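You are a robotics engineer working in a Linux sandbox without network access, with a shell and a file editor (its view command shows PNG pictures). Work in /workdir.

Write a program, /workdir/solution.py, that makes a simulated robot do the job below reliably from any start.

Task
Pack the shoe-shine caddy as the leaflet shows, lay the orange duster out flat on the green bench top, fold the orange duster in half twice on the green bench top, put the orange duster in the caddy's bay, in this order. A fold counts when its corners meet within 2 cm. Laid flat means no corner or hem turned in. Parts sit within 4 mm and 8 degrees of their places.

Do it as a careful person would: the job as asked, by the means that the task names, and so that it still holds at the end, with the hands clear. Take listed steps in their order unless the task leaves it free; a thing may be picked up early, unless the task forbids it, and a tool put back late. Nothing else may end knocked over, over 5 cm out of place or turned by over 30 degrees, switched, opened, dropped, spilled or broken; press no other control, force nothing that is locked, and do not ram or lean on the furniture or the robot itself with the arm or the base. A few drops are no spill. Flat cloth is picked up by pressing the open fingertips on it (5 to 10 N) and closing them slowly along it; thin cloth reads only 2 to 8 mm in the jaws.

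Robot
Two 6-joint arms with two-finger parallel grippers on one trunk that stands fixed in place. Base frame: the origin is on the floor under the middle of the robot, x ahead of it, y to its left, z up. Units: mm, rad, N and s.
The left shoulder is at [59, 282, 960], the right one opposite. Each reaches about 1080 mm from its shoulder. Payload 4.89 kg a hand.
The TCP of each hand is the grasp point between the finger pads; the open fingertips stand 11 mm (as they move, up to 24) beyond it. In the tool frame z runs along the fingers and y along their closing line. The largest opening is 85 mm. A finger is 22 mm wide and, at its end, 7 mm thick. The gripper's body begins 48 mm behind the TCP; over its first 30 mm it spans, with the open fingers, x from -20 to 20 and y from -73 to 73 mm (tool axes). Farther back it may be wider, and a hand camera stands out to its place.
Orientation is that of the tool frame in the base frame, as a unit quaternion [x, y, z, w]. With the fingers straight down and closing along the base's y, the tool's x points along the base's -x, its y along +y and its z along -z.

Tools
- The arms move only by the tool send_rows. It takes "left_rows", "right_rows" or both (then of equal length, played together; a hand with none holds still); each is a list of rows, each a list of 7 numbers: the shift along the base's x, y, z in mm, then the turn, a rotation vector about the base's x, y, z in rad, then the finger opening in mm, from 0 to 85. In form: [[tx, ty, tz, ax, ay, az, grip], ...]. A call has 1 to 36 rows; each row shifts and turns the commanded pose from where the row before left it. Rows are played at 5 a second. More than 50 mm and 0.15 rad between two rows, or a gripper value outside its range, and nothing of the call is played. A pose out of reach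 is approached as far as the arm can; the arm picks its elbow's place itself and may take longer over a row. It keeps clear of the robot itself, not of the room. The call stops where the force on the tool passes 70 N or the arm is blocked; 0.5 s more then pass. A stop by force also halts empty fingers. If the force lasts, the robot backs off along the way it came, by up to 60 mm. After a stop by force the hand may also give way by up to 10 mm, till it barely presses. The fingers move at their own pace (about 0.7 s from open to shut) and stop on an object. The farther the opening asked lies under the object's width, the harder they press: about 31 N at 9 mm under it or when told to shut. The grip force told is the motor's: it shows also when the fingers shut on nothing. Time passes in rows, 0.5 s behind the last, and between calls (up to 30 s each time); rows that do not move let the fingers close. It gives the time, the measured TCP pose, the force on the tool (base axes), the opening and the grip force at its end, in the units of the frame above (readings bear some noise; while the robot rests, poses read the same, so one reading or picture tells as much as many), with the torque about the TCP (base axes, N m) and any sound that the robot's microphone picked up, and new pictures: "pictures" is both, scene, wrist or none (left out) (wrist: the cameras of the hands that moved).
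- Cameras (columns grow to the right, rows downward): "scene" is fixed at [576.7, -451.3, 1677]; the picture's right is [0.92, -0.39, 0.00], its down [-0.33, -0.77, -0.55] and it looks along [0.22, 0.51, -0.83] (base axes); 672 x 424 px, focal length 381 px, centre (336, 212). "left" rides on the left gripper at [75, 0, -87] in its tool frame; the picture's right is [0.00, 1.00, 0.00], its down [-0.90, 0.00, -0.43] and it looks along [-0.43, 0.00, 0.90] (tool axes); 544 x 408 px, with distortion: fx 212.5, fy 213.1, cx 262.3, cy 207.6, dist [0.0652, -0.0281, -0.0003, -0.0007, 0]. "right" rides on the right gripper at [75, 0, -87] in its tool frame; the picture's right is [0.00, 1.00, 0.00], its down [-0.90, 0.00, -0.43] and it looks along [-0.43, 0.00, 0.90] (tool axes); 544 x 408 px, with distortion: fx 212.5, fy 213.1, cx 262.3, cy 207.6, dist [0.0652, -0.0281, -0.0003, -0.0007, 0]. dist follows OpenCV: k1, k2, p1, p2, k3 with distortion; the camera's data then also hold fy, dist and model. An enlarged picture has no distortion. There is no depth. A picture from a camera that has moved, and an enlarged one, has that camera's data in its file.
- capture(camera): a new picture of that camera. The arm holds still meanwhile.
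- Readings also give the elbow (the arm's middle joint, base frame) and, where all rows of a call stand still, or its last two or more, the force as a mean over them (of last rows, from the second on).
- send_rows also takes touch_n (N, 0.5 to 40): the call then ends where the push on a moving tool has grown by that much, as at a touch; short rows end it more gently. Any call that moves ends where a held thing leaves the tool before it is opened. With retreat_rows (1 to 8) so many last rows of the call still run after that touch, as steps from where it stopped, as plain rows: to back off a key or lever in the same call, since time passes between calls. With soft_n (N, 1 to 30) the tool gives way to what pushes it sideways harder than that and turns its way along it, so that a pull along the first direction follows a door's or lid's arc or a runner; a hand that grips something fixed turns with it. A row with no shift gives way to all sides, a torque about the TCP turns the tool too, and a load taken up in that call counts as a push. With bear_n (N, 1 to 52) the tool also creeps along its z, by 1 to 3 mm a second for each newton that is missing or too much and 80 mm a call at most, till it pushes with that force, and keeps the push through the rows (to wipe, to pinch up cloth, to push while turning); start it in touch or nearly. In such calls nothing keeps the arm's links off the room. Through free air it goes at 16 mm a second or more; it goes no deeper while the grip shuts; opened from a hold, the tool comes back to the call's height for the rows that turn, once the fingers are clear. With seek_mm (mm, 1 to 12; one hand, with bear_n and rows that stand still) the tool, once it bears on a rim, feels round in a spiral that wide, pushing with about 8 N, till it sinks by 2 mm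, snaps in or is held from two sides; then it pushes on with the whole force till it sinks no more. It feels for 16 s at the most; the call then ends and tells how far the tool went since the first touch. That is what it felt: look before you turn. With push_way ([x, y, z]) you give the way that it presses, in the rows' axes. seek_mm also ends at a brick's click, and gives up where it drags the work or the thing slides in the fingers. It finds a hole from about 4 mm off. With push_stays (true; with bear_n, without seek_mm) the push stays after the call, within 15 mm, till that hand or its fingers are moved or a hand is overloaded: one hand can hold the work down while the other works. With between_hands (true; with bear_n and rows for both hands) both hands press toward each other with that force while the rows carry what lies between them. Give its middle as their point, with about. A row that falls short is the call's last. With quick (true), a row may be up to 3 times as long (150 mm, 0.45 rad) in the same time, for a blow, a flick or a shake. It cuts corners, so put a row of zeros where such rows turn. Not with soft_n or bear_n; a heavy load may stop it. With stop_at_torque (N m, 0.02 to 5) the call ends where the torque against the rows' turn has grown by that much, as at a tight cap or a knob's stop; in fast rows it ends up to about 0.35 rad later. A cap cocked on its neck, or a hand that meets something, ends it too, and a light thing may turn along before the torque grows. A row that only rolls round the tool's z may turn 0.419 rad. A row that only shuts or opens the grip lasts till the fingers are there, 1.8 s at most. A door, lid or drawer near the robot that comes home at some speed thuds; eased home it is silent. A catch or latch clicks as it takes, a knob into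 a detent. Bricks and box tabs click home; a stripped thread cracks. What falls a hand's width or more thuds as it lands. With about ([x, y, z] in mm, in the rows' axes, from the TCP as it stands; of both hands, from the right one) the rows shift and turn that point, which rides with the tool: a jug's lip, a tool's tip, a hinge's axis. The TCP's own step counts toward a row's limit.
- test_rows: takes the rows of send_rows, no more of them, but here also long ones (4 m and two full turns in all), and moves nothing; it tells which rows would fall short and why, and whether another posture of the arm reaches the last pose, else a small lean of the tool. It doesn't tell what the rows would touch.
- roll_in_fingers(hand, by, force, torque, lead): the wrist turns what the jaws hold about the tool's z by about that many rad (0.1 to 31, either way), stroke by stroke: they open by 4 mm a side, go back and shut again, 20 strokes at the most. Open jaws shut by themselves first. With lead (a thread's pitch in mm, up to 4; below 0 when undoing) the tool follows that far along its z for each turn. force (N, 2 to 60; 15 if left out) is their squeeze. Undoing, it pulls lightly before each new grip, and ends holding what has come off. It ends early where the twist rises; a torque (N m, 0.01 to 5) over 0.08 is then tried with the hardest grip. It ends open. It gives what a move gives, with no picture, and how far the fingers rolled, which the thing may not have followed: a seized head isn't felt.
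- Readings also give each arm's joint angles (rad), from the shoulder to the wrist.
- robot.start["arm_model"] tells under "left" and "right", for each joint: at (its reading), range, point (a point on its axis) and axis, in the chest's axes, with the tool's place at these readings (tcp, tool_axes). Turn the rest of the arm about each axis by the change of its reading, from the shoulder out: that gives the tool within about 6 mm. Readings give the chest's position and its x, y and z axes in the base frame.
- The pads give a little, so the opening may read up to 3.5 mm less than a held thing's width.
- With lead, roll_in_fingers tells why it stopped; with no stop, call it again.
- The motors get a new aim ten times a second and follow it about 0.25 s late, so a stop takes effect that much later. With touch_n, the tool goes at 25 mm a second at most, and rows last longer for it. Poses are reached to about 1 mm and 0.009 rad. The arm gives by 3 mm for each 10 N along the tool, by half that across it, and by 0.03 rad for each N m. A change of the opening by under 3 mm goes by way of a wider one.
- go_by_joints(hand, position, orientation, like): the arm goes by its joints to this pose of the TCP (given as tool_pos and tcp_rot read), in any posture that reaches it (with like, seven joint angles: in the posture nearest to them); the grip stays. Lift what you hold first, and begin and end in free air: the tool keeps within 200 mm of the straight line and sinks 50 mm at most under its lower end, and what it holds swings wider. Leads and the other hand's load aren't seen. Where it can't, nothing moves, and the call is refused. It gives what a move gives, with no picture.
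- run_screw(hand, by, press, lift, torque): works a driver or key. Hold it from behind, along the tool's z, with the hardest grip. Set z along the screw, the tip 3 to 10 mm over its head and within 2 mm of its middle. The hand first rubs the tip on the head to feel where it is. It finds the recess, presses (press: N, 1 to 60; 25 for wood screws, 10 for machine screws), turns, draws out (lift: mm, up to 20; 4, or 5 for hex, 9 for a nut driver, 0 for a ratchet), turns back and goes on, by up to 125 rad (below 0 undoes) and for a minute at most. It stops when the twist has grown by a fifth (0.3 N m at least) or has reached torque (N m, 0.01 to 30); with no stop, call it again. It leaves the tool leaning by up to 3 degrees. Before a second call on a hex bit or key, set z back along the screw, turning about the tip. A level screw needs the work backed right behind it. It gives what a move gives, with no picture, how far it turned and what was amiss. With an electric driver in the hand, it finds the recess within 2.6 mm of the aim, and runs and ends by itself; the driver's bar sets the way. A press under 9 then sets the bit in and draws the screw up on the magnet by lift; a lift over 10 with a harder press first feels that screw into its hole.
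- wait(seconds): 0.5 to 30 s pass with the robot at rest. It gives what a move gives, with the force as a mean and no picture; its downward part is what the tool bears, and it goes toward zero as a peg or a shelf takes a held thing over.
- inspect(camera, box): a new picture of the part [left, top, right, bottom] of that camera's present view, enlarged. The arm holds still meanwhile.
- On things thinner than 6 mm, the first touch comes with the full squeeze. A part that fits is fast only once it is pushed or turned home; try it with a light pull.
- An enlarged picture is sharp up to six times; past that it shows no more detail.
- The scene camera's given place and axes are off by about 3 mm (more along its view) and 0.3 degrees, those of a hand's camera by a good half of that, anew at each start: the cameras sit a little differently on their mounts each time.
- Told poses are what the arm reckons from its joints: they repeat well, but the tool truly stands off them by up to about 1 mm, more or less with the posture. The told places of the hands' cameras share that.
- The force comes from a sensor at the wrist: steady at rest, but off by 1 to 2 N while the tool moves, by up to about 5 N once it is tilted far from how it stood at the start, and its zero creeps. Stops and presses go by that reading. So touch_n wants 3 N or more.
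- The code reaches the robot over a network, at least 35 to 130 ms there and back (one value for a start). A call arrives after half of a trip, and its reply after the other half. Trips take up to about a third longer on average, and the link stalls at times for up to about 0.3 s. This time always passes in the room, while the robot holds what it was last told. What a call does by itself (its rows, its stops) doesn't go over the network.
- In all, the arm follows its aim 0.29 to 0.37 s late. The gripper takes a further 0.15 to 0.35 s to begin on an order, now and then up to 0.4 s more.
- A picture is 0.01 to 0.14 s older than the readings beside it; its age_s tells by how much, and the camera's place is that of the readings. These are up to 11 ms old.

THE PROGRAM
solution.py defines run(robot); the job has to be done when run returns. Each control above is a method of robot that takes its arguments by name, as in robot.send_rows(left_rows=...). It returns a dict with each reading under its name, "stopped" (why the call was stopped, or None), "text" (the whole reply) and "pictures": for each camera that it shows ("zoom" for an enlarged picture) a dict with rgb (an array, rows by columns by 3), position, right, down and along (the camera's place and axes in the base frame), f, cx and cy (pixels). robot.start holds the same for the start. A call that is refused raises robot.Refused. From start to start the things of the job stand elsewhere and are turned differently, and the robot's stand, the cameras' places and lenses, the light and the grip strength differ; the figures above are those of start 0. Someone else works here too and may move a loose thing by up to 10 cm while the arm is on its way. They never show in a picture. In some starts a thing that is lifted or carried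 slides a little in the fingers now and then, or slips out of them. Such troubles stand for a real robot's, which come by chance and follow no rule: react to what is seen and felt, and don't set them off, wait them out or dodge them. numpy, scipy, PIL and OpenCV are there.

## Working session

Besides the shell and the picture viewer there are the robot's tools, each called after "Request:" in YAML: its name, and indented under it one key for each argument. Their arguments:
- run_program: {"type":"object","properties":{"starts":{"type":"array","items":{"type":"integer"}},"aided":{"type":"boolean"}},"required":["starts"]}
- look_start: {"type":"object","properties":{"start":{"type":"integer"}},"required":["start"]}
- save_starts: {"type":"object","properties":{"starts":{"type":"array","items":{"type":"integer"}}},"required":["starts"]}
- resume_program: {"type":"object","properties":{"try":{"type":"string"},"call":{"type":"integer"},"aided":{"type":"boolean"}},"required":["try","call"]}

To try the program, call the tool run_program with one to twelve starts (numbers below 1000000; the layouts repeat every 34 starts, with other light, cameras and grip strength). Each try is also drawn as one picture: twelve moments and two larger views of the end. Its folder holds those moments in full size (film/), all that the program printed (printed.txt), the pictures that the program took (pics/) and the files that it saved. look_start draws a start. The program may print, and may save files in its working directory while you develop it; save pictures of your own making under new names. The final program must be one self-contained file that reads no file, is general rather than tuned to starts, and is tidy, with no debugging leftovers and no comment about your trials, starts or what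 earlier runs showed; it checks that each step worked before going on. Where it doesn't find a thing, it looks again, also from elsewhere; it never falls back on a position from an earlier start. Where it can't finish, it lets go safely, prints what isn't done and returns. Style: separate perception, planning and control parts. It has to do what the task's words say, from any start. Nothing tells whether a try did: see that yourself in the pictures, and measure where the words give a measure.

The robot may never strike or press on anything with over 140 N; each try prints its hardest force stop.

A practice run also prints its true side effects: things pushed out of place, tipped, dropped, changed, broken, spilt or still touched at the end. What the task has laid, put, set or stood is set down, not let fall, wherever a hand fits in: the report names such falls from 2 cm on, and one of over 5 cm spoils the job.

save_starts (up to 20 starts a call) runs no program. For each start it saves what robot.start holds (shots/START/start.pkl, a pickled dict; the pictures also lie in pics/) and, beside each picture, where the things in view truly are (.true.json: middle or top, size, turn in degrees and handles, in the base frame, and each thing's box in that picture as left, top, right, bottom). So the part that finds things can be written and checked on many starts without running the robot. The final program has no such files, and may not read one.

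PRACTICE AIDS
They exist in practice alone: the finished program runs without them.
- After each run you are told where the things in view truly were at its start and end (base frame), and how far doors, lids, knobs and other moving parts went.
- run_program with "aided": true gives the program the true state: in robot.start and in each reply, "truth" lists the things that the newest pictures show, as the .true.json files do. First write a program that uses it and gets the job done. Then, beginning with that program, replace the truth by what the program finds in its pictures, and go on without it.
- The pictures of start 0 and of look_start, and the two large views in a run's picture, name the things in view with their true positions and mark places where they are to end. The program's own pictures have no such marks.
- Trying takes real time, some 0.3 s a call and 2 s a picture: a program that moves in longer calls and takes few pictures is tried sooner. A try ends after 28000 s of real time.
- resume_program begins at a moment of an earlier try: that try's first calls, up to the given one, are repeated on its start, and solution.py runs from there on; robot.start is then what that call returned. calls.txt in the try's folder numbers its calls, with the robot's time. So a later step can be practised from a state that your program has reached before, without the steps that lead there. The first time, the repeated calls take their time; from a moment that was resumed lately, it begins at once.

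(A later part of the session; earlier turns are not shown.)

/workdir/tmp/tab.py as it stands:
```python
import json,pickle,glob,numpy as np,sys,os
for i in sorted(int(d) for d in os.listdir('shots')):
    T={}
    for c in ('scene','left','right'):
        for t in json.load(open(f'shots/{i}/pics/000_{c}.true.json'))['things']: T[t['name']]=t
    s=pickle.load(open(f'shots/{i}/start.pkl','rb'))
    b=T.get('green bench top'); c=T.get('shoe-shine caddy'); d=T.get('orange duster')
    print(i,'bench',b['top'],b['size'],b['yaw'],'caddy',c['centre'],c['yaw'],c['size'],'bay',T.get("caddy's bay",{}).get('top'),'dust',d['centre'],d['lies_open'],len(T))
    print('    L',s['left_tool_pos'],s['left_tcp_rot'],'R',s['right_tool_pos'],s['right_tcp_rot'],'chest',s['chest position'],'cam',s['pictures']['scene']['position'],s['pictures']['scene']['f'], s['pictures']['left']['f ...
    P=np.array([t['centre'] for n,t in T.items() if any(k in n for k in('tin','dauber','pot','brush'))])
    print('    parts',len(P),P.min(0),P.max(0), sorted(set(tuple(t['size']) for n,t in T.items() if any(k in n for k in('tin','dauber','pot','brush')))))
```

```bash
cd /workdir; sed -i "s/d=T.get('orange duster')/d=T.get('orange duster',{'centre':None,'lies_open':None})/" tmp/tab.py; python3 tmp/tab.py | tail -27 | cut -c1-220; python3 -c "
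import json
print([t for t in json.load(open('shots/1/pics/000_scene.true.json'))['things']][10:])
print([t for t in json.load(open('shots/1/pics/000_left.true.json'))['things']])
print([t['name'] for t in json.load(open('shots/1/pics/000_right.true.json'))['things']])
"
```

```text
2 bench [930.0, 100.0, 740.0] [1390.0, 710.0] -90.0 caddy [795.0, -10.0, 758.0] -90.0 [240.0, 370.0, 36.0] bay [702.0, -10.0, 752.0] dust [789.0, 240.0, 755.0] 0.37 14
    L [585.8, 188.9, 1018.1] [-0.001, 1.0, 0.0, 0.0] R [597.5, -323.6, 1014.3] [-0.001, 1.0, -0.001, -0.001] chest [0.0, -0.0, 960.0] cam [ 658.9  717.1 1441.3] 410.2 212.5 (408, 544, 3) (424, 672, 3)
    parts 10 [ 625. -489.  753.] [1048. -253.  768.] [(24.0, 24.0, 56.0), (36.0, 36.0, 47.0), (52.0, 52.0, 26.0), (95.0, 30.0, 36.0)]
3 bench [780.0, 50.0, 740.0] [1390.0, 710.0] -90.0 caddy [645.0, -60.0, 758.0] -90.0 [240.0, 370.0, 36.0] bay [552.0, -60.0, 752.0] dust [575.0, 273.0, 760.0] 0.28 14
    L [544.9, 133.1, 1096.7] [-0.001, 1.0, 0.0, 0.001] R [631.3, -303.6, 1032.0] [0.0, 1.0, 0.0, 0.0] chest [-0.0, 0.1, 960.2] cam [ 305.4  595.3 1482. ] 582.5 212.5 (408, 544, 3) (424, 672, 3)
    parts 10 [ 490. -496.  753.] [ 874. -243.  768.] [(24.0, 24.0, 56.0), (36.0, 36.0, 47.0), (52.0, 52.0, 26.0), (95.0, 30.0, 36.0)]
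4 bench [730.0, 100.0, 740.0] [1390.0, 710.0] -90.0 caddy [595.0, -10.0, 758.0] -90.0 [240.0, 370.0, 36.0] bay [502.0, -10.0, 752.0] dust [626.0, 339.0, 758.0] 0.3 14
    L [569.5, 257.7, 1061.1] [0.0, 1.0, 0.0, 0.001] R [645.8, -272.4, 1018.4] [-0.001, 1.0, 0.0, 0.0] chest [-0.1, 0.1, 959.9] cam [ 225.1  -16.3 2145. ] 582.5 212.5 (408, 544, 3) (424, 672, 3)
    parts 10 [ 429. -427.  753.] [ 871. -182.  768.] [(24.0, 24.0, 56.0), (36.0, 36.0, 47.0), (52.0, 52.0, 26.0), (95.0, 30.0, 36.0)]
5 bench [880.0, 50.0, 740.0] [1390.0, 710.0] -90.0 caddy [745.0, -60.0, 758.0] -90.0 [240.0, 370.0, 36.0] bay [652.0, -60.0, 752.0] dust [729.0, 315.0, 752.0] 0.44 14
    L [517.5, 215.1, 1006.4] [-0.001, 1.0, 0.0, -0.001] R [568.9, -310.3, 1096.2] [0.0, 1.0, 0.0, 0.0] chest [0.0, 0.1, 960.2] cam [ 526.6  597.9 1579.8] 464.9 212.5 (408, 544, 3) (424, 672, 3)
    parts 10 [ 542. -493.  753.] [ 945. -232.  768.] [(24.0, 24.0, 56.0), (36.0, 36.0, 47.0), (52.0, 52.0, 26.0), (95.0, 30.0, 36.0)]
6 bench [580.0, 150.0, 740.0] [1390.0, 710.0] -90.0 caddy [445.0, 40.0, 758.0] -90.0 [240.0, 370.0, 36.0] bay [352.0, 40.0, 752.0] dust [396.0, 398.0, 759.0] 0.26 14
    L [629.3, 288.7, 1058.7] [0.0, 1.0, 0.0, 0.0] R [528.7, -187.6, 996.6] [0.0, 1.0, 0.0, 0.0] chest [-0.0, -0.0, 959.8] cam [ -90.5 1005.5 1659.4] 582.5 212.5 (408, 544, 3) (424, 672, 3)
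    parts 9 [ 321. -407.  753.] [ 673. -143.  768.] [(24.0, 24.0, 56.0), (36.0, 36.0, 47.0), (52.0, 52.0, 26.0), (95.0, 30.0, 36.0)]
7 bench [830.0, 50.0, 740.0] [1390.0, 710.0] -90.0 caddy [695.0, -60.0, 758.0] -90.0 [240.0, 370.0, 36.0] bay [602.0, -60.0, 752.0] dust [666.0, 179.0, 759.0] 0.3 14
    L [545.3, 129.9, 1048.3] [0.0, 1.0, 0.0, 0.0] R [623.1, -267.0, 1051.8] [0.0, 1.0, 0.0, 0.0] chest [-0.3, 0.0, 960.0] cam [ 457.4  172.2 1834.3] 456.7 212.5 (408, 544, 3) (424, 672, 3)
    parts 10 [ 538. -481.  753.] [ 895. -239.  768.] [(24.0, 24.0, 56.0), (36.0, 36.0, 47.0), (52.0, 52.0, 26.0), (95.0, 30.0, 36.0)]
8 bench [930.0, 200.0, 740.0] [1390.0, 710.0] -90.0 caddy [795.0, 90.0, 758.0] -90.0 [240.0, 370.0, 36.0] bay [702.0, 90.0, 752.0] dust [687.0, 423.0, 758.0] 0.34 14
    L [627.2, 331.2, 1073.2] [0.0, 1.0, 0.0, -0.001] R [687.5, -204.8, 998.0] [0.0, 1.0, 0.0, 0.0] chest [0.1, 0.2, 959.9] cam [ 421.7   53.9 1807. ] 517.1 212.5 (408, 544, 3) (424, 672, 3)
    parts 10 [ 618. -398.  753.] [1068.  -74.  768.] [(24.0, 24.0, 56.0), (36.0, 36.0, 47.0), (52.0, 52.0, 26.0), (95.0, 30.0, 36.0)]
9 bench [630.0, 100.0, 740.0] [1390.0, 710.0] -90.0 caddy [495.0, -10.0, 758.0] -90.0 [240.0, 370.0, 36.0] bay [402.0, -10.0, 752.0] dust [512.0, 252.0, 758.0] 0.29 15
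    L [692.6, 256.6, 1031.0] [0.0, 1.0, 0.0, 0.0] R [625.4, -274.3, 1069.7] [0.001, 1.0, 0.0, 0.001] chest [-0.0, -0.1, 960.1] cam [ 221.1  106.6 1833.4] 437.3 212.5 (408, 544, 3) (424, 672, 3)
    parts 10 [ 304. -470.  753.] [ 659. -185.  768.] [(24.0, 24.0, 56.0), (36.0, 36.0, 47.0), (52.0, 52.0, 26.0), (95.0, 30.0, 36.0)]
10 bench [830.0, 100.0, 740.0] [1390.0, 710.0] -90.0 caddy [695.0, -10.0, 758.0] -90.0 [240.0, 370.0, 36.0] bay [602.0, -10.0, 752.0] dust [632.0, 310.0, 759.0] 0.34 14
    L [680.6, 359.8, 1085.1] [0.001, 1.0, 0.0, 0.0] R [523.5, -200.0, 1011.2] [0.0, 1.0, 0.0, 0.0] chest [-0.1, -0.2, 959.9] cam [ 487.2 -634.  1672.1] 417.6 212.5 (408, 544, 3) (424, 672, 3)
    parts 10 [ 558. -442.  753.] [ 884. -171.  768.] [(24.0, 24.0, 56.0), (36.0, 36.0, 47.0), (52.0, 52.0, 26.0), (95.0, 30.0, 36.0)]
[{'name': 'orange duster', 'centre': [448.0, 146.0, 758.0], 'corners': [[360.0, 146.0, 762.0], [494.0, 78.0, 742.0], [555.0, 169.0, 784.0], [400.0, 259.0, 747.0]], 'top_z': 805.0, 'own_corners': [[555.0, 169.0, 784.0], [494.0, 78.0, 742.0], [459.0, 98.0, 761.0], [400.0, 259.0, 747.0]], 'lies_open': 0.3, 'box': [143, 180, 232, 282]}, {'name': 'green bench top', 'top': [630.0, 0.0, 740.0], 'size': [1390.0, 710.0], 'yaw': -90.0}, {'name': "caddy's bay", 'top': [402.0, -110.0, 752.0], 'size': [226.0, 170.0], 'yaw': -90.0}, {'name': 'shoe-shine caddy', 'centre': [495.0, -110.0, 758.0], 'size': [240.0, 370.0, 36.0], 'yaw': -90.0, 'tilt': 0, 'foot_top_z': [740.0, 776.0], 'box': [261, 125, 382, 299]}, {'name': 'leaflet', 'centre': [841.0, -80.0, 873.0], 'size': [420.0, 193.0, 265.0], 'yaw': -87.0, 'tilt': 0, 'foot_top_z': [740.0, 1005.0], 'box': [188, 0, 405, 109]}]
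[{'name': 'black wax tin', 'centre': [677.0, -275.0, 753.0], 'size': [52.0, 52.0, 26.0], 'yaw': 169.0, 'tilt': 0, 'foot_top_z': [740.0, 766.0], 'box': [48, 203, 87, 232]}, {'name': 'brown wax tin', 'centre': [339.0, -584.0, 753.0], 'size': [52.0, 52.0, 26.0], 'yaw': 58.0, 'tilt': 0, 'foot_top_z': [740.0, 766.0]}, {'name': 'cream wax tin', 'centre': [659.0, -384.0, 753.0], 'size': [52.0, 52.0, 26.0], 'yaw': 124.0, 'tilt': 0, 'foot_top_z': [740.0, 766.0], 'box': [-14, 194, 27, 224]}, {'name': 'black dauber', 'centre': [540.0, -263.0, 768.0], 'size': [24.0, 24.0, 56.0], 'yaw': -1.0, 'tilt': 0, 'foot_top_z': [740.0, 796.0], 'box': [12, 137, 58, 157]}, {'name': 'brown dauber', 'centre': [447.0, -262.0, 768.0], 'size': [24.0, 24.0, 56.0], 'yaw': -107.0, 'tilt': 0, 'foot_top_z': [740.0, 796.0], 'box': [-19, 68, 30, 92]}, {'name': 'cream dauber', 'centre': [614.0, -275.0, 768.0], 'size': [24.0, 24.0, 56.0], 'yaw': 22.0, 'tilt': 0, 'foot_top_z': [740.0, 796.0], 'box': [26, 178, 68, 201]}, {'name': 'blue cream pot', 'centre': [555.0, -454.0, 763.0], 'size': [36.0, 36.0, 47.0], 'yaw': -143.0, 'tilt': 0, 'foot_top_z': [740.0, 787.0], 'box': [-56, 143, -39, 167]}, {'name': 'red cream pot', 'centre': [333.0, -419.0, 763.0], 'size': [36.0, 36.0, 47.0], 'yaw': -132.0, 'tilt': 0, 'foot_top_z': [740.0, 787.0]}, {'name': 'black buffing brush', 'centre': [359.0, -297.0, 758.0], 'size': [95.0, 30.0, 36.0], 'yaw': 46.0, 'tilt': 0, 'foot_top_z': [740.0, 776.0], 'box': [-45, -24, 20, 56]}, {'name': 'brown buffing brush', 'centre': [423.0, -402.0, 758.0], 'size': [95.0, 30.0, 36.0], 'yaw': 7.0, 'tilt': 0, 'foot_top_z': [740.0, 776.0], 'box': [-52, 67, -33, 104]}, {'name': 'orange duster', 'centre': [448.0, 146.0, 758.0], 'corners': [[360.0, 146.0, 762.0], [494.0, 78.0, 742.0], [555.0, 169.0, 784.0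], [400.0, 259.0, 747.0]], 'top_z': 805.0, 'own_corners': [[555.0, 169.0, 784.0], [494.0, 78.0, 742.0], [459.0, 98.0, 761.0], [400.0, 259.0, 747.0]], 'lies_open': 0.3, 'box': [248, -12, 372, 160]}, {'name': 'green bench top', 'top': [630.0, 0.0, 740.0], 'size': [1390.0, 710.0], 'yaw': -90.0}, {'name': "caddy's bay", 'top': [402.0, -110.0, 752.0], 'size': [226.0, 170.0], 'yaw': -90.0}, {'name': 'shoe-shine caddy', 'centre': [495.0, -110.0, 758.0], 'size': [240.0, 370.0, 36.0], 'yaw': -90.0, 'tilt': 0, 'foot_top_z': [740.0, 776.0], 'box': [-21, -40, 217, 221]}, {'name': 'leaflet', 'centre': [841.0, -80.0, 873.0], 'size': [420.0, 193.0, 265.0], 'yaw': -87.0, 'tilt': 0, 'foot_top_z': [740.0, 1005.0], 'box': [33, 238, 279, 453]}]
['black wax tin', 'brown wax tin', 'cream wax tin', 'black dauber', 'brown dauber', 'cream dauber', 'blue cream pot', 'red cream pot', 'black buffing brush', 'brown buffing brush', 'orange duster', 'green bench top', "caddy's bay", 'shoe-shine caddy', 'leaflet']Traceback (most recent call last):
  File "/workdir/tmp/tab.py", line 8, in <module>
    print(i,'bench',b['top'],b['size'],b['yaw'],'caddy',c['centre'],c['yaw'],c['size'],'bay',T.get("caddy's bay",{}).get('top'),'dust',d['centre'],d['lies_open'],len(T))
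                                                        ~^^^^^^^^^^
TypeError: 'NoneType' object is not subscriptable
```

```bash
cd /workdir; cat > tmp/tab.py <<'E'
import json,pickle,glob,numpy as np,sys,os
for i in sorted(int(d) for d in os.listdir('shots')):
    T={}
    for c in ('scene','left','right'):
        for t in json.load(open(f'shots/{i}/pics/000_{c}.true.json'))['things']: T[t['name']]=t
    s=pickle.load(open(f'shots/{i}/start.pkl','rb'))
    b=T.get('green bench top'); c=T.get('shoe-shine caddy',{}); d=T.get('orange duster',{}); l=T.get('leaflet',{})
    P=np.array([t['centre'] for n,t in T.items() if any(k in n for k in('tin','dauber','pot','brush'))])
    o=np.array(b['top']);
    f=lambda p: None if p is None else [int(v) for v in (np.array(p)-o)[:2]]
    D=np.linalg.norm(P[:,None,:2]-P[None,:,:2],axis=2)+1e3*np.eye(len(P))
    print(i,'bench',b['top'],b['yaw'],'caddy',f(c.get('centre')),c.get('yaw'),'dust',f(d.get('centre')),'leaf',f(l.get('centre')),l.get('yaw'),'parts',len(P),f(P.min(0)),f(P.max(0)),int(D.min()),'cam',s['pictures']['scene']['position'].astype(int),s['pictures']['scene']['f'])
E
python3 tmp/tab.py
```

```text
0 bench [980.0, 200.0, 740.0] -90.0 caddy [-135, -110] -90.0 dust [-135, 173] leaf None None parts 10 [-329, -532] [47, -264] 75 cam [ 576 -451 1677] 381.4
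1 bench [630.0, 0.0, 740.0] -90.0 caddy [-135, -110] -90.0 dust [-182, 146] leaf [211, -80] -87.0 parts 10 [-297, -584] [47, -262] 63 cam [ 186 -138 1836] 532.0
2 bench [930.0, 100.0, 740.0] -90.0 caddy [-135, -110] -90.0 dust [-141, 140] leaf None None parts 10 [-305, -589] [118, -353] 70 cam [ 658  717 1441] 410.2
3 bench [780.0, 50.0, 740.0] -90.0 caddy [-135, -110] -90.0 dust [-205, 223] leaf None None parts 10 [-290, -546] [94, -293] 70 cam [ 305  595 1482] 582.5
4 bench [730.0, 100.0, 740.0] -90.0 caddy [-135, -110] -90.0 dust [-104, 239] leaf None None parts 10 [-301, -527] [141, -282] 47 cam [ 225  -16 2145] 582.5
5 bench [880.0, 50.0, 740.0] -90.0 caddy [-135, -110] -90.0 dust [-151, 265] leaf None None parts 10 [-338, -543] [65, -282] 65 cam [ 526  597 1579] 464.9
6 bench [580.0, 150.0, 740.0] -90.0 caddy [-135, -110] -90.0 dust [-184, 248] leaf [218, 7] -91.0 parts 9 [-259, -557] [93, -293] 57 cam [ -90 1005 1659] 582.5
7 bench [830.0, 50.0, 740.0] -90.0 caddy [-135, -110] -90.0 dust [-164, 129] leaf None None parts 10 [-292, -531] [65, -289] 56 cam [ 457  172 1834] 456.7
8 bench [930.0, 200.0, 740.0] -90.0 caddy [-135, -110] -90.0 dust [-243, 223] leaf None None parts 10 [-312, -598] [138, -274] 88 cam [ 421   53 1807] 517.1
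9 bench [630.0, 100.0, 740.0] -90.0 caddy [-135, -110] -90.0 dust [-118, 152] leaf [209, -185] -80.0 parts 10 [-326, -570] [29, -285] 52 cam [ 221  106 1833] 437.3
10 bench [830.0, 100.0, 740.0] -90.0 caddy [-135, -110] -90.0 dust [-198, 210] leaf None None parts 10 [-272, -542] [54, -271] 55 cam [ 487 -634 1672] 417.6
11 bench [980.0, 0.0, 740.0] -90.0 caddy None None dust [-205, 155] leaf None None parts 10 [-303, -552] [86, -285] 52 cam [ 368 -686 1532] 457.7
12 bench [580.0, 150.0, 740.0] -90.0 caddy [-135, -110] -90.0 dust [-197, 188] leaf [193, -16] -87.0 parts 10 [-312, -549] [52, -267] 83 cam [ 209  -96 1883] 447.4
13 bench [930.0, 150.0, 740.0] -90.0 caddy [-135, -110] -90.0 dust [-144, 214] leaf None None parts 10 [-301, -548] [68, -272] 45 cam [ 546  758 1420] 462.5
14 bench [880.0, 100.0, 740.0] -90.0 caddy [-135, -110] -90.0 dust [-144, 162] leaf None None parts 10 [-273, -552] [-8, -298] 74 cam [ 489 -629 1665] 409.7
15 bench [930.0, 50.0, 740.0] -90.0 caddy [-135, -110] -90.0 dust [-187, 237] leaf None None parts 10 [-292, -603] [54, -277] 64 cam [ 509  424 1659] 442.1
16 bench [780.0, 50.0, 740.0] -90.0 caddy [-135, -110] -90.0 dust [-136, 155] leaf None None parts 10 [-312, -544] [15, -267] 72 cam [ 208  353 1641] 435.1
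17 bench [780.0, 150.0, 740.0] -90.0 caddy [-135, -110] -90.0 dust [-129, 238] leaf None None parts 10 [-288, -583] [34, -265] 70 cam [-139  792 2235] 582.5
18 bench [930.0, 100.0, 740.0] -90.0 caddy [-135, -110] -90.0 dust [-172, 238] leaf None None parts 10 [-323, -539] [55, -291] 80 cam [ 421  473 1683] 465.3
19 bench [830.0, 100.0, 740.0] -90.0 caddy [-135, -110] -90.0 dust [-128, 219] leaf None None parts 10 [-307, -580] [109, -291] 88 cam [ 501   66 1860] 390.9
```

```bash
cd /workdir; cat > solution.py <<'E'
import numpy as np, time, os, cv2
from scipy.spatial.transform import Rotation as Rot
def run(robot):
    t=time.time()
    print(os.getcwd(), os.listdir('.'), os.cpu_count())
    print([ (x['name']) for x in robot.start.get('truth',[])] if isinstance(robot.start.get('truth'),list) else robot.start.get('truth'))
    r=robot.inspect(camera='scene', box=[188,0,405,115]); print(time.time()-t, {k:(v.shape if k=='rgb' else v) for k,v in r['pictures']['zoom'].items()}); print(r['text'])
    r=robot.inspect(camera='scene', box=[250,115,400,305]); print(time.time()-t, r['pictures']['zoom']['rgb'].shape)
    # left hand: over the caddy
    r=robot.send_rows(left_rows=[[-10,-10,5,0,0,0,85]]*15,right_rows=[[-10,-10,5,0,0,0,85]]*15, pictures='both'); print(time.time()-t); print(r['text']); print(r.keys())
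    r=robot.send_rows(left_rows=[[0,0,0,0,-0.1,0,85]]*6, pictures='wrist'); print(time.time()-t); print(r['text'])
    r=robot.inspect(camera='left', box=[150,100,350,300]); print(time.time()-t, {k:(v.shape if k=='rgb' else v) for k,v in r['pictures']['zoom'].items()})
    print(robot.test_rows(left_rows=[[600,0,0,0,0,0,85]]))
    print([m for m in dir(robot) if not m.startswith('_')])
E
```

```text
(no output)
```

Request:
run_program:
  starts: [1]
  aided: true

```text
start 1: the program ran to its end; ended at 6 s after 6 calls; force stops 0; side effects: none; picture: runs/002_start1/film.png
truly, at the start (base frame, mm): black wax tin middle [677.0, -275.0, 753.0], turned 169.0 degrees; brown wax tin middle [339.0, -584.0, 753.0], turned 58.0 degrees; cream wax tin middle [659.0, -384.0, 753.0], turned 124.0 degrees; black dauber middle [540.0, -263.0, 768.0], turned -1.0 degrees; brown dauber middle [447.0, -262.0, 768.0], turned -107.0 degrees; cream dauber middle [614.0, -275.0, 768.0], turned 22.0 degrees; blue cream pot middle [555.0, -454.0, 763.0], turned -143.0 degrees; red cream pot middle [333.0, -419.0, 763.0], turned -132.0 degrees; black buffing brush middle [359.0, -297.0, 758.0], turned 46.0 degrees; brown buffing brush middle [423.0, -402.0, 758.0], turned 7.0 degrees; orange duster middle [448.0, 146.0, 758.0], its own corners [[555.0, 169.0, 784.0], [494.0, 78.0, 742.0], [459.0, 98.0, 761.0], [400.0, 259.0, 747.0]], 30% lying open; green bench top top [630.0, 0.0, 740.0], turned -90.0 degrees; caddy's bay top [402.0, -110.0, 752.0], turned -90.0 degrees; shoe-shine caddy middle [495.0, -110.0, 758.0], turned -90.0 degrees; leaflet middle [841.0, -80.0, 873.0], turned -87.0 degrees
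truly, at the end (base frame, mm): black wax tin middle [677.0, -275.0, 753.0], turned 169.0 degrees; brown wax tin middle [339.0, -584.0, 753.0], turned 58.0 degrees; cream wax tin middle [659.0, -384.0, 753.0], turned 124.0 degrees; black dauber middle [540.0, -263.0, 768.0], turned -1.0 degrees; brown dauber middle [447.0, -262.0, 768.0], turned -107.0 degrees; cream dauber middle [614.0, -275.0, 768.0], turned 22.0 degrees; blue cream pot middle [555.0, -454.0, 763.0], turned -143.0 degrees; red cream pot middle [333.0, -419.0, 763.0], turned -132.0 degrees; black buffing brush middle [359.0, -297.0, 758.0], turned 46.0 degrees; brown buffing brush middle [423.0, -402.0, 758.0], turned 7.0 degrees; orange duster middle [448.0, 146.0, 758.0], its own corners [[555.0, 169.0, 784.0], [494.0, 78.0, 742.0], [459.0, 98.0, 761.0], [400.0, 259.0, 747.0]], 30% lying open; green bench top top [630.0, 0.0, 740.0], turned -90.0 degrees; caddy's bay top [402.0, -110.0, 752.0], turned -90.0 degrees; shoe-shine caddy middle [495.0, -110.0, 758.0], turned -90.0 degrees
topped': None, 'text': 'left hand would fall short: row 1 (row 1: joint 3 at its end (1 is at the shoulder); short by 89.0 mm and 0.0 rad; no clear posture reaches the last pose from here)', 'left hand would fall short': 'row 1 (row 1: joint 3 at its end (1 is at the shoulder); short by 89.0 mm and 0.0 rad; no clear posture reaches the last pose from here)', 'truth': [{'name': 'black wax tin', 'centre': [677.0, -275.0, 753.0], 'size': [52.0, 52.0, 26.0], 'yaw': 169.0, 'tilt': 0, 'foot_top_z': [740.0, 766.0]}, {'name': 'brown wax tin', 'centre': [339.0, -584.0, 753.0], 'size': [52.0, 52.0, 26.0], 'yaw': 58.0, 'tilt': 0, 'foot_top_z': [740.0, 766.0]}, {'name': 'cream wax tin', 'centre': [659.0, -384.0, 753.0], 'size':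 [52.0, 52.0, 26.0], 'yaw': 124.0, 'tilt': 0, 'foot_top_z': [740.0, 766.0]}, {'name': 'black dauber', 'centre': [540.0, -263.0, 768.0], 'size': [24.0, 24.0, 56.0], 'yaw': -1.0, 'tilt': 0, 'foot_top_z': [740.0, 796.0]}, {'name': 'brown dauber', 'centre': [447.0, -262.0, 768.0], 'size': [24.0, 24.0, 56.0], 'yaw': -107.0, 'tilt': 0, 'foot_top_z': [740.0, 796.0]}, {'name': 'cream dauber', 'centre': [614.0, -275.0, 768.0], 'size': [24.0, 24.0, 56.0], 'yaw': 22.0, 'tilt': 0, 'foot_top_z': [740.0, 796.0]}, {'name': 'blue cream pot', 'centre': [555.0, -454.0, 763.0], 'size': [36.0, 36.0, 47.0], 'yaw': -143.0, 'tilt': 0, 'foot_top_z': [740.0, 787.0]}, {'name': 'red cream pot', 'centre': [333.0, -419.0, 763.0], 'size': [36.0, 36.0, 47.0], 'yaw': -132.0, 'tilt': 0, 'foot_top_z': [740.0, 787.0]}, {'name': 'black buffing brush', 'centre': [359.0, -297.0, 758.0], 'size': [95.0, 30.0, 36.0], 'yaw': 46.0, 'tilt': 0, 'foot_top_z': [740.0, 776.0]}, {'name': 'brown buffing brush', 'centre': [423.0, -402.0, 758.0], 'size': [95.0, 30.0, 36.0], 'yaw': 7.0, 'tilt': 0, 'foot_top_z': [740.0, 776.0]}, {'name': 'orange duster', 'centre': [448.0, 146.0, 758.0], 'corners': [[360.0, 146.0, 762.0], [494.0, 78.0, 742.0], [555.0, 169.0, 784.0], [400.0, 259.0, 747.0]], 'top_z': 805.0, 'own_corners': [[555.0, 169.0, 784.0], [494.0, 78.0, 742.0], [459.0, 98.0, 761.0], [400.0, 259.0, 747.0]], 'lies_open': 0.3}, {'name': 'green bench top', 'top': [630.0, 0.0, 740.0], 'size': [1390.0, 710.0], 'yaw': -90.0}, {'name': "caddy's bay", 'top': [402.0, -110.0, 752.0], 'size': [226.0, 170.0], 'yaw': -90.0}, {'name': 'shoe-shine caddy', 'centre': [495.0, -110.0, 758.0], 'size': [240.0, 370.0, 36.0], 'yaw': -90.0, 'tilt': 0, 'foot_top_z': [740.0, 776.0]}], 'pictures': {}}
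['Refused', 'start']
```

```bash
cd /workdir; ls -R runs | head -50; cut -c1-400 runs/002_start1/printed.txt; cat runs/002_start1/calls.txt
```

```text
runs:
002_start1

runs/002_start1:
calls.txt
film
film.png
pics
printed.txt
solution.py

runs/002_start1/film:
00_0s.png
01_0s.png
02_0s.png
03_4s.png
04_4s.png
05_4s.png
06_4s.png
07_4s.png
08_4s.png
09_6s.png
10_6s.png
11_6s.png

runs/002_start1/pics:
000_left.json
000_left.png
000_right.json
000_right.png
000_scene.json
000_scene.png
001_zoom.json
001_zoom.png
002_zoom.json
002_zoom.png
003_left.json
003_left.png
003_right.json
003_right.png
003_scene.json
003_scene.png
004_left.json
004_left.png
005_zoom.json
005_zoom.png
/workdir/runs/002_start1 ['.link', 'solution.py', 'printed.txt', 'pics'] 2
['black wax tin', 'brown wax tin', 'cream wax tin', 'black dauber', 'brown dauber', 'cream dauber', 'blue cream pot', 'red cream pot', 'black buffing brush', 'brown buffing brush', 'orange duster', 'green bench top', "caddy's bay", 'shoe-shine caddy', 'leaflet']
0.57955002784729 {'position': array([ 186.9, -138.3, 1836.9]), 'right': array([-0.0281, -0.9996,  0.    ]), 'down': array([-0.9642,  0.0271, -0.2638]), 'along': array([ 0.2637, -0.0074, -0.9646]), 'f': 1647.5, 'cx': 458.3, 'cy': 656.5, 'age_s': 0.084, 'rgb': (424, 672, 3)}
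3.10 times; it has an f, cx and cy of its own
1.036672592163086 (424, 672, 3)
4.237728118896484
clock: 3.8
left_tool_pos: [401.3, -47.8, 1117.0]
left_tcp_rot: [0.0, 1.0, 0.0, 0.001]
left_force: [0.6, -0.5, -0.8]
left_ft_torque: [0.07, 0.11, -0.01]
left_gripper_width: 85.1
left_gripper_force: 0.0
left_joint angles: [0.707, 0.169, 0.0, 1.452, 1.623, 1.573, 0.709]
left_elbow: [109.9, 368.1, 1379.0]
right_tool_pos: [465.2, -506.9, 1072.3]
right_tcp_rot: [0.0, 1.0, 0.0, -0.001]
right_force: [0.2, 0.4, 0.3]
right_ft_torque: [-0.04, 0.05, -0.01]
right_gripper_width: 85.1
right_gripper_force: 0.1
right_joint angles: [-0.541, -0.225, 0.0, 1.95, 1.723, 1.571, -0.541]
right_elbow: [-18.1, -365.0, 1374.1]
left joints allow a turn about the tool's z of: [3.665, -2.269]
right joints allow a turn about the tool's z of: [3.491, -2.443]
chest position: [-0.0, 0.1, 960.1]
chest axes: [[1.0, 0.0, 0.0], [0.0, 1.0, 0.0], [0.0, 0.0, 1.0]]
dict_keys(['stopped', 'text', 'clock', 'left_tool_pos', 'left_tcp_rot', 'left_force', 'left_ft_torque', 'left_gripper_width', 'left_gripper_force', 'left_joint angles', 'left_elbow', 'right_tool_pos', 'right_tcp_rot', 'right_force', 'right_ft_torque', 'right_gripper_width', 'right_gripper_force', 'right_joint angles', 'right_elbow', "left joints allow a turn about the tool's z of", "right joints a
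6.297953844070435
clock: 5.7
left_tool_pos: [401.0, -47.5, 1118.0]
left_tcp_rot: [0.001, 0.956, 0.0, 0.295]
left_force: [0.0, 0.5, -2.2]
left_ft_torque: [-0.05, -0.19, -0.04]
left_gripper_width: 85.1
left_gripper_force: 0.0
left_joint angles: [0.894, 0.056, 0.0, 1.789, 2.246, 2.026, 0.798]
left_elbow: [68.9, 397.1, 1384.3]
right_tool_pos: [465.1, -506.7, 1072.3]
right_tcp_rot: [0.0, 1.0, 0.0, -0.001]
right_force: [0.3, 0.1, 0.3]
right_ft_torque: [0.0, 0.05, 0.0]
right_gripper_width: 85.1
right_gripper_force: 0.2
right_joint angles: [-0.539, -0.225, 0.0, 1.95, 1.723, 1.573, -0.539]
right_elbow: [-18.1, -365.0, 1374.1]
left joints allow a turn about the tool's z of: [3.84, -2.269]
chest position: [-0.0, 0.1, 960.1]
chest axes: [[1.0, 0.0, 0.0], [0.0, 1.0, 0.0], [0.0, 0.0, 1.0]]
6.846298456192017 {'position': array([ 289.4,  -47.8, 1147.5]), 'right': array([-8.0e-04,  1.0e+00,  2.8e-03]), 'down': array([ 0.5028, -0.002 ,  0.8645]), 'along': array([ 0.8645,  0.002 , -0.5028]), 'f': 442.1, 'cx': 296.4, 'cy': 219.8, 'age_s': 0.043, 'rgb': (410, 544, 3)}
{'stopped': None, 'text': 'left hand would fall short: row 1 (row 1: joint 3 at its end (1 is at the shoulder); short by 89.0 mm and 0.0 rad; no clear posture reaches the last pose from here)', 'left hand would fall short': 'row 1 (row 1: joint 3 at its end (1 is at the shoulder); short by 89.0 mm and 0.0 rad; no clear posture reaches the last pose from here)', 'truth': [{'name': 'black wax tin', 
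['Refused', 'start']
1 0.1 s inspect
2 0.1 s inspect
3 3.8 s send_rows
4 5.7 s send_rows
5 5.8 s inspect
6 5.8 s test_rows
```

```bash
cd /workdir; cat > tmp/mont.py <<'E'
import sys,cv2,numpy as np
# mont.py out cols scale files...
out,cols,sc=sys.argv[1],int(sys.argv[2]),float(sys.argv[3])
ims=[]
for f in sys.argv[4:]:
    im=cv2.imread(f)
    if im is None: continue
    im=cv2.resize(im,None,fx=sc,fy=sc,interpolation=cv2.INTER_AREA if sc<1 else cv2.INTER_CUBIC)
    cv2.putText(im,f.split('/')[-1][:-4],(4,14),0,0.5,(0,255,255),1)
    ims.append(im)
H=max(i.shape[0] for i in ims);W=max(i.shape[1] for i in ims)
rows=(len(ims)+cols-1)//cols
M=np.zeros((rows*H,cols*W,3),np.uint8)
for k,i in enumerate(ims): M[k//cols*H:k//cols*H+i.shape[0],k%cols*W:k%cols*W+i.shape[1]]=i
cv2.imwrite(out,M)
E
cd runs/002_start1/pics; python3 /workdir/tmp/mont.py /workdir/tmp/a.png 2 1 001_zoom.png 002_zoom.png 003_left.png 003_right.png 004_left.png 005_zoom.png
```

```text
(no output)
```

View /workdir/tmp/a.png

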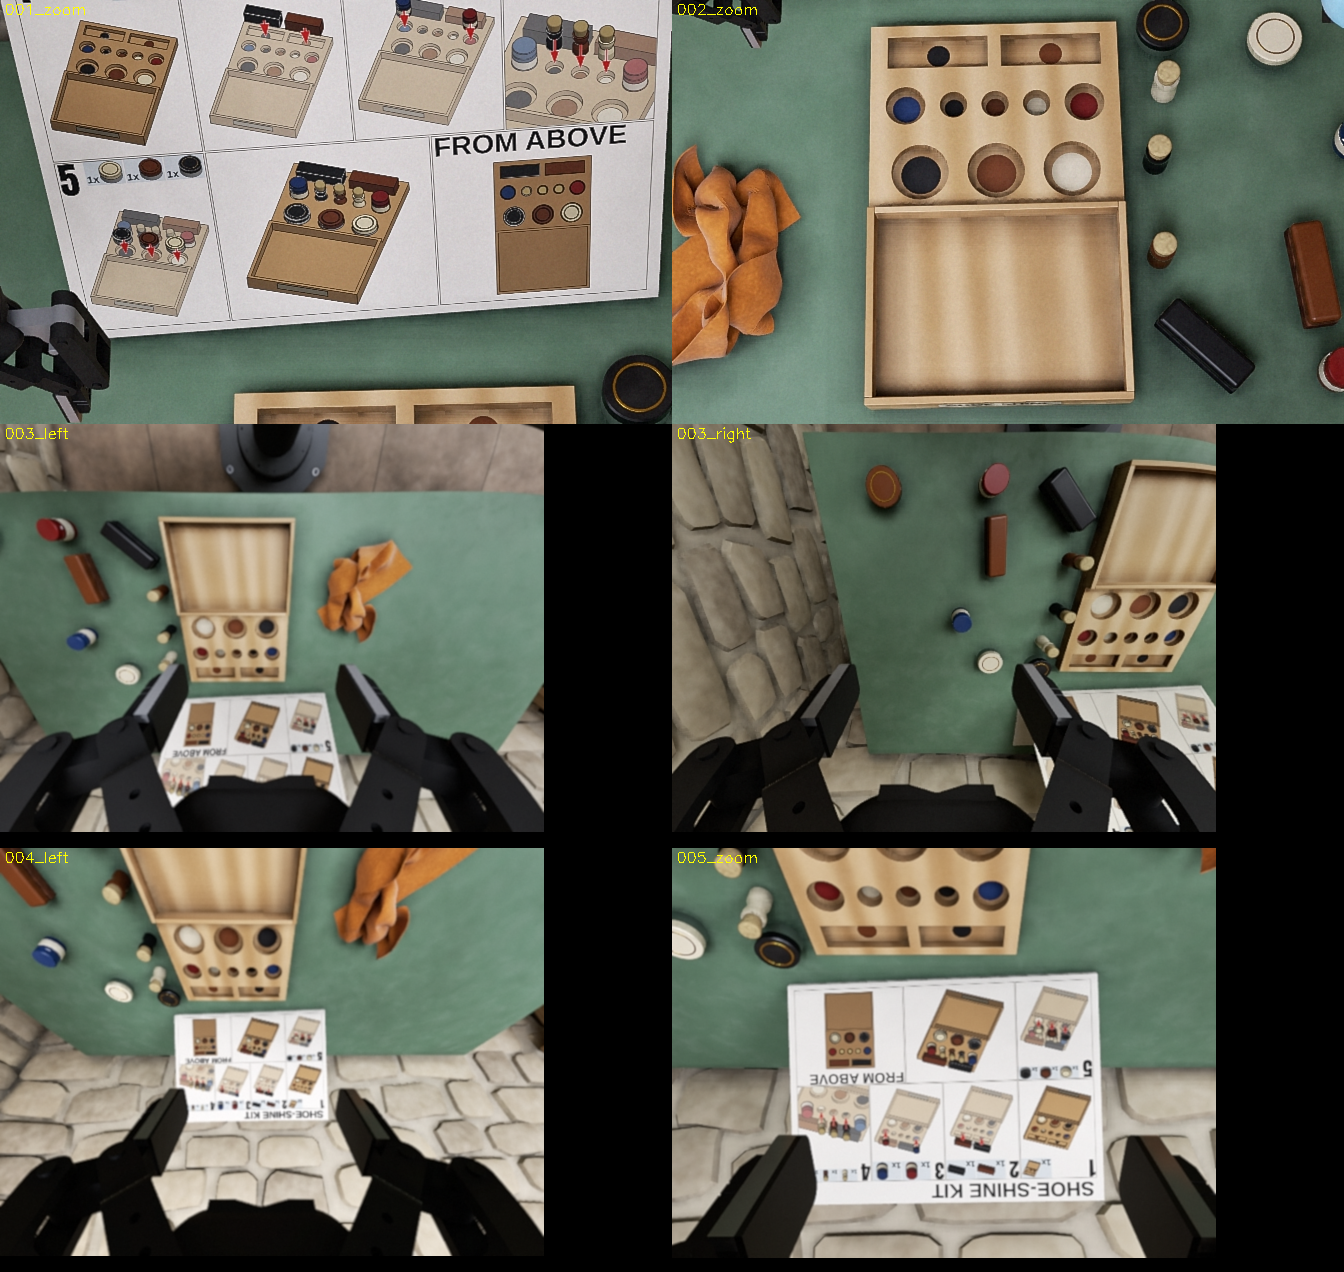

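Request:
save_starts:
  starts: [34,35,36,37,38,39,40,41,42,43,44,45,46,47,48,49,50,51,52,53]

```text
shots/34: start.pkl, pics/000_scene.true.json, pics/000_right.true.json, pics/000_left.true.json
shots/35: start.pkl, pics/000_scene.true.json, pics/000_right.true.json, pics/000_left.true.json
shots/36: start.pkl, pics/000_scene.true.json, pics/000_right.true.json, pics/000_left.true.json
shots/37: start.pkl, pics/000_scene.true.json, pics/000_right.true.json, pics/000_left.true.json
shots/38: start.pkl, pics/000_scene.true.json, pics/000_right.true.json, pics/000_left.true.json
shots/39: start.pkl, pics/000_scene.true.json, pics/000_right.true.json, pics/000_left.true.json
shots/40: start.pkl, pics/000_scene.true.json, pics/000_right.true.json, pics/000_left.true.json
shots/41: start.pkl, pics/000_scene.true.json, pics/000_right.true.json, pics/000_left.true.json
shots/42: start.pkl, pics/000_scene.true.json, pics/000_right.true.json, pics/000_left.true.json
shots/43: start.pkl, pics/000_scene.true.json, pics/000_right.true.json, pics/000_left.true.json
shots/44: start.pkl, pics/000_scene.true.json, pics/000_right.true.json, pics/000_left.true.json
shots/45: start.pkl, pics/000_scene.true.json, pics/000_right.true.json, pics/000_left.true.json
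shots/46: start.pkl, pics/000_scene.true.json, pics/000_right.true.json, pics/000_left.true.json
shots/47: start.pkl, pics/000_scene.true.json, pics/000_right.true.json, pics/000_left.true.json
shots/48: start.pkl, pics/000_scene.true.json, pics/000_right.true.json, pics/000_left.true.json
shots/49: start.pkl, pics/000_scene.true.json, pics/000_right.true.json, pics/000_left.true.json
shots/50: start.pkl, pics/000_scene.true.json, pics/000_right.true.json, pics/000_left.true.json
shots/51: start.pkl, pics/000_scene.true.json, pics/000_right.true.json, pics/000_left.true.json
shots/52: start.pkl, pics/000_scene.true.json, pics/000_right.true.json, pics/000_left.true.json
shots/53: start.pkl, pics/000_scene.true.json, pics/000_right.true.json, pics/000_left.true.json
```

```bash
cd /workdir; python3 tmp/tab.py | tail -20; cat > tmp/tab2.py <<'E'
import json,pickle,numpy as np,os
for i in range(20):
    T={}
    for c in ('scene','left','right'):
        for t in json.load(open(f'shots/{i}/pics/000_{c}.true.json'))['things']: T[t['name']]=t
    P={n:t for n,t in T.items() if any(k in n for k in('tin','dauber','pot','brush'))}
    d={n:np.hypot(t['centre'][0]-60,t['centre'][1]+420) for n,t in P.items()}
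    n=max(d,key=d.get); m=min(d,key=d.get)
    print(i,n,int(d[n]),m,int(d[m]),[(int(d[k]),P[k]['yaw']) for k in P if 'brush' in k],[t['tilt'] for t in P.values() if t['tilt']])
E
python3 tmp/tab2.py
```

```text
34 bench [980.0, 200.0, 740.0] -90.0 caddy None None dust [-135, 173] leaf None None parts 10 [-329, -532] [47, -263] 76 cam [ 514  373 1949] 473.9
35 bench [630.0, 0.0, 740.0] -90.0 caddy [-135, -110] -90.0 dust [-182, 146] leaf [211, -81] -87.0 parts 10 [-297, -584] [46, -262] 62 cam [ 291  -29 1852] 428.4
36 bench [930.0, 100.0, 740.0] -90.0 caddy None None dust [-141, 140] leaf None None parts 10 [-305, -590] [118, -353] 70 cam [ 605  587 1586] 374.8
37 bench [780.0, 50.0, 740.0] -90.0 caddy [-135, -110] -90.0 dust [-205, 223] leaf None None parts 10 [-290, -546] [94, -293] 70 cam [ 434 -117 1848] 367.2
38 bench [730.0, 100.0, 740.0] -90.0 caddy [-135, -110] -90.0 dust [-104, 239] leaf [196, -41] -85.0 parts 10 [-301, -527] [141, -282] 47 cam [ 156  315 1665] 479.0
39 bench [880.0, 50.0, 740.0] -90.0 caddy [-135, -110] -90.0 dust [-151, 265] leaf None None parts 10 [-338, -543] [65, -282] 65 cam [-184  897 2019] 582.5
40 bench [580.0, 150.0, 740.0] -90.0 caddy [-135, -110] -90.0 dust [-184, 248] leaf [218, 8] -91.0 parts 10 [-332, -557] [93, -293] 57 cam [  43  -70 1838] 541.3
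41 bench [830.0, 50.0, 740.0] -90.0 caddy None None dust [-164, 130] leaf None None parts 10 [-291, -531] [65, -289] 56 cam [ 432   58 1852] 382.6
42 bench [930.0, 200.0, 740.0] -90.0 caddy [-135, -110] -90.0 dust [-243, 223] leaf None None parts 10 [-312, -598] [138, -274] 88 cam [ 322 -551 1792] 483.2
43 bench [630.0, 100.0, 740.0] -90.0 caddy [-135, -110] -90.0 dust [-118, 152] leaf [209, -185] -80.0 parts 10 [-326, -570] [29, -285] 52 cam [  63  659 1420] 489.4
44 bench [830.0, 100.0, 740.0] -90.0 caddy [-135, -110] -90.0 dust [-198, 210] leaf None None parts 10 [-272, -542] [54, -271] 55 cam [ 427  228 1832] 380.2
45 bench [980.0, 0.0, 740.0] -90.0 caddy [-135, -110] -90.0 dust [-205, 155] leaf None None parts 10 [-303, -552] [86, -285] 52 cam [ 519  423 1610] 448.8
46 bench [580.0, 150.0, 740.0] -90.0 caddy [-135, -110] -90.0 dust [-196, 188] leaf [193, -16] -88.0 parts 10 [-312, -549] [52, -267] 82 cam [ 150 -236 1838] 400.5
47 bench [930.0, 150.0, 740.0] -90.0 caddy [-135, -110] -90.0 dust [-144, 214] leaf None None parts 10 [-301, -548] [68, -272] 45 cam [ 430  751 1363] 489.6
48 bench [880.0, 100.0, 740.0] -90.0 caddy [-135, -110] -90.0 dust [-144, 162] leaf None None parts 10 [-273, -552] [-8, -298] 74 cam [-181  748 2177] 582.5
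49 bench [930.0, 50.0, 740.0] -90.0 caddy [-135, -110] -90.0 dust [-187, 237] leaf None None parts 10 [-292, -603] [54, -277] 64 cam [ 584   67 1834] 479.4
50 bench [780.0, 50.0, 740.0] -90.0 caddy [-135, -110] -90.0 dust [-136, 155] leaf [186, -188] -87.0 parts 10 [-312, -544] [15, -268] 71 cam [ 375   52 1810] 398.9
51 bench [780.0, 150.0, 740.0] -90.0 caddy [-135, -110] -90.0 dust [-129, 238] leaf None None parts 10 [-288, -583] [34, -265] 70 cam [ 108  642 1415] 556.3
52 bench [930.0, 100.0, 740.0] -90.0 caddy [-135, -110] -90.0 dust [-172, 238] leaf None None parts 10 [-323, -540] [55, -291] 81 cam [ 504 -385 1939] 456.2
53 bench [830.0, 100.0, 740.0] -90.0 caddy [-135, -110] -90.0 dust [-128, 219] leaf None None parts 10 [-307, -580] [109, -291] 88 cam [  29  796 2262] 582.5
0 brown wax tin 1018 blue cream pot 641 [(851, -107.0), (760, 31.0)] []
1 black wax tin 633 red cream pot 273 [(323, 46.0), (363, 7.0)] []
2 cream wax tin 997 red cream pot 572 [(730, 3.0), (860, 37.0)] []
3 blue cream pot 816 black dauber 450 [(767, 173.0), (606, 102.0)] []
4 cream dauber 833 red cream pot 400 [(746, -176.0), (512, 36.0)] []
5 brown buffing brush 885 red cream pot 482 [(560, -85.0), (885, 100.0)] []
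6 black buffing brush 653 black dauber 326 [(653, -9.0), (555, 10.0)] []
7 brown buffing brush 838 red cream pot 478 [(772, -72.0), (838, -90.0)] []
8 brown wax tin 1027 cream wax tin 594 [(955, 104.0), (776, -3.0)] []
9 black buffing brush 640 red cream pot 254 [(640, 90.0), (600, 150.0)] []
10 cream dauber 825 blue cream pot 534 [(767, -148.0), (720, -15.0)] []
11 brown buffing brush 1006 brown dauber 621 [(899, 31.0), (1006, 42.0)] []
12 cream wax tin 604 black wax tin 272 [(417, -23.0), (463, -23.0)] []
13 black wax tin 978 cream dauber 588 [(791, -84.0), (648, 4.0)] []
14 brown dauber 823 black buffing brush 568 [(568, -179.0), (770, 14.0)] []
15 cream dauber 924 black dauber 584 [(894, -75.0), (785, 89.0)] []
16 black buffing brush 751 cream dauber 423 [(751, 119.0), (724, 134.0)] []
17 black wax tin 763 red cream pot 471 [(670, 89.0), (760, 42.0)] []
18 red cream pot 952 brown dauber 551 [(912, 155.0), (579, -51.0)] []
19 cream dauber 896 black dauber 463 [(828, -51.0), (680, -35.0)] []
```

```bash
mkdir -p /workdir/src /workdir/exp; cd /workdir; cat > exp/core0.py <<'E'
import numpy as np, time, cv2, pickle
from scipy.spatial.transform import Rotation as Rot
Z=np.array([0,0,1.]); TABLE=740.
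def unit(v): v=np.asarray(v,float); return v/np.linalg.norm(v)
def tool_rot(yaw=0., tilt=0., lean=0.):
    """yaw 0: closing along y, camera toward the robot; tilt>0: fingers point away from the camera side"""
    return (Rot.from_euler('z',yaw)*Rot.from_euler('y',-tilt)*Rot.from_euler('x',lean)*Rot.from_quat([0,1,0,0])).as_matrix()
def tip(w): return 11+13*(1-(w/85.)**2)
class B:
    def __init__(s,robot):
        s.r=robot; s.last=robot.start; s.grip={h:min(85.,robot.start[h+'_gripper_width']) for h in('left','right')}; s.t0=time.time(); s.n=0; s.log=[]
        for h in s.grip:
            if robot.start[h+'_gripper_force']>5: s.grip[h]=0
    def call(s,name,**k):
        r=getattr(s.r,name)(**k); s.n+=1
        if 'left_tool_pos' in r: s.last=r
        if r.get('stopped'): print('   call',s.n,'stopped:',r['stopped'])
        if 'truth' in r: s.truth={t['name']:t for t in r['truth']}
        if r.get('pictures'):
            for c,p in r['pictures'].items(): s.log.append((s.n,c,p,r.get('truth')))
        return r
    def save(s): pickle.dump(s.log,open('log.pkl','wb'))
    def pose(s,h): return np.array(s.last[h+'_tool_pos'],float),Rot.from_quat(s.last[h+'_tcp_rot']).as_matrix()
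    def show(s,h,tag=''):
        l=s.last; print(f"[{s.n} t={l['clock']} real={time.time()-s.t0:.0f}]",tag,h,l[h+'_tool_pos'],'F',l[h+'_force'],'w',l[h+'_gripper_width'],'gf',l[h+'_gripper_force'])
    def duster(s):
        d=getattr(s,'truth',{}).get('orange duster'); print('     duster',None if d is None else {k:v for k,v in d.items() if k not in('name','box')}); return d
    def move(s,goals,step=40,turn=0.13,hold=0,**k):
        """goals: hand -> list of (p,R,grip)"""
        goals={h:(g if isinstance(g,list) else [g]) for h,g in goals.items()}
        cur={h:s.pose(h) for h in goals}; rows={h:[] for h in goals}
        for i in range(len(next(iter(goals.values())))):
            d={}
            for h in goals:
                p,R,g=goals[h][i]; p=cur[h][0] if p is None else np.array(p,float); R=cur[h][1] if R is None else R
                g=s.grip[h] if g is None else g
                d[h]=(p-cur[h][0],Rot.from_matrix(R@cur[h][1].T).as_rotvec(),s.grip[h],g); cur[h]=(p,R); s.grip[h]=g
            n=max(1,max(int(np.ceil(max(np.linalg.norm(a)/step,np.linalg.norm(b)/turn))) for a,b,_,_ in d.values()))
            for h,(a,b,g0,g1) in d.items(): rows[h]+=[[*map(float,a/n),*map(float,b/n),float(g1)] for j in range(n)]
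        for h in rows: rows[h]+=[[0,0,0,0,0,0,float(s.grip[h])]]*hold
        N=len(next(iter(rows.values()))); pics=k.pop('pictures',None)
        for i in range(0,N,36):
            kk=dict(k)
            if pics and i+36>=N: kk['pictures']=pics
            r=s.call('send_rows',**{h+'_rows':v[i:i+36] for h,v in rows.items()},**kk)
            if r['stopped']: break
        return r
    def pinch(s,h,n=8,force=7,g1=0):
        g0=s.grip[h]
        rows=[[0,0,0,0,0,0,float(g0)]]*3+[[0,0,0,0,0,0,float(g)] for g in np.linspace(g0,g1,n+1)[1:]]+[[0,0,0,0,0,0,g1]]*2
        s.grip[h]=g1
        return s.call('send_rows',**{h+'_rows':rows},bear_n=force)
E
cat > exp/e1.py <<'E'
def run(robot):
    b=B(robot); b.truth={t['name']:t for t in robot.start['truth']}; d=b.duster(); c=np.array(d['centre'])
    b.move({'left':([c[0]+40,c[1],1000],tool_rot(0,-0.1),85)},pictures='wrist'); b.show('left')
    b.call('inspect',camera='left',box=[130,30,400,232]); b.call('inspect',camera='left',box=[200,80,330,178])
    b.move({'left':([c[0],c[1],830],tool_rot(),50)}); b.show('left')
    r=b.move({'left':([c[0],c[1],750],None,50)},touch_n=4,step=10); b.show('left','touch'); print(r['text'])
    r=b.pinch('left'); b.show('left','pinched'); print(r['text'])
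    b.move({'left':([c[0],c[1],1150],None,None)},hold=5,pictures='both'); b.show('left','lifted'); b.duster()
    b.move({'right':([c[0],c[1]-330,1000],tool_rot(np.pi/2,1.1),85)},pictures='both'); b.show('right'); b.duster()
    b.save()
E
cat exp/core0.py exp/e1.py > solution.py
```

```text
(no output)
```

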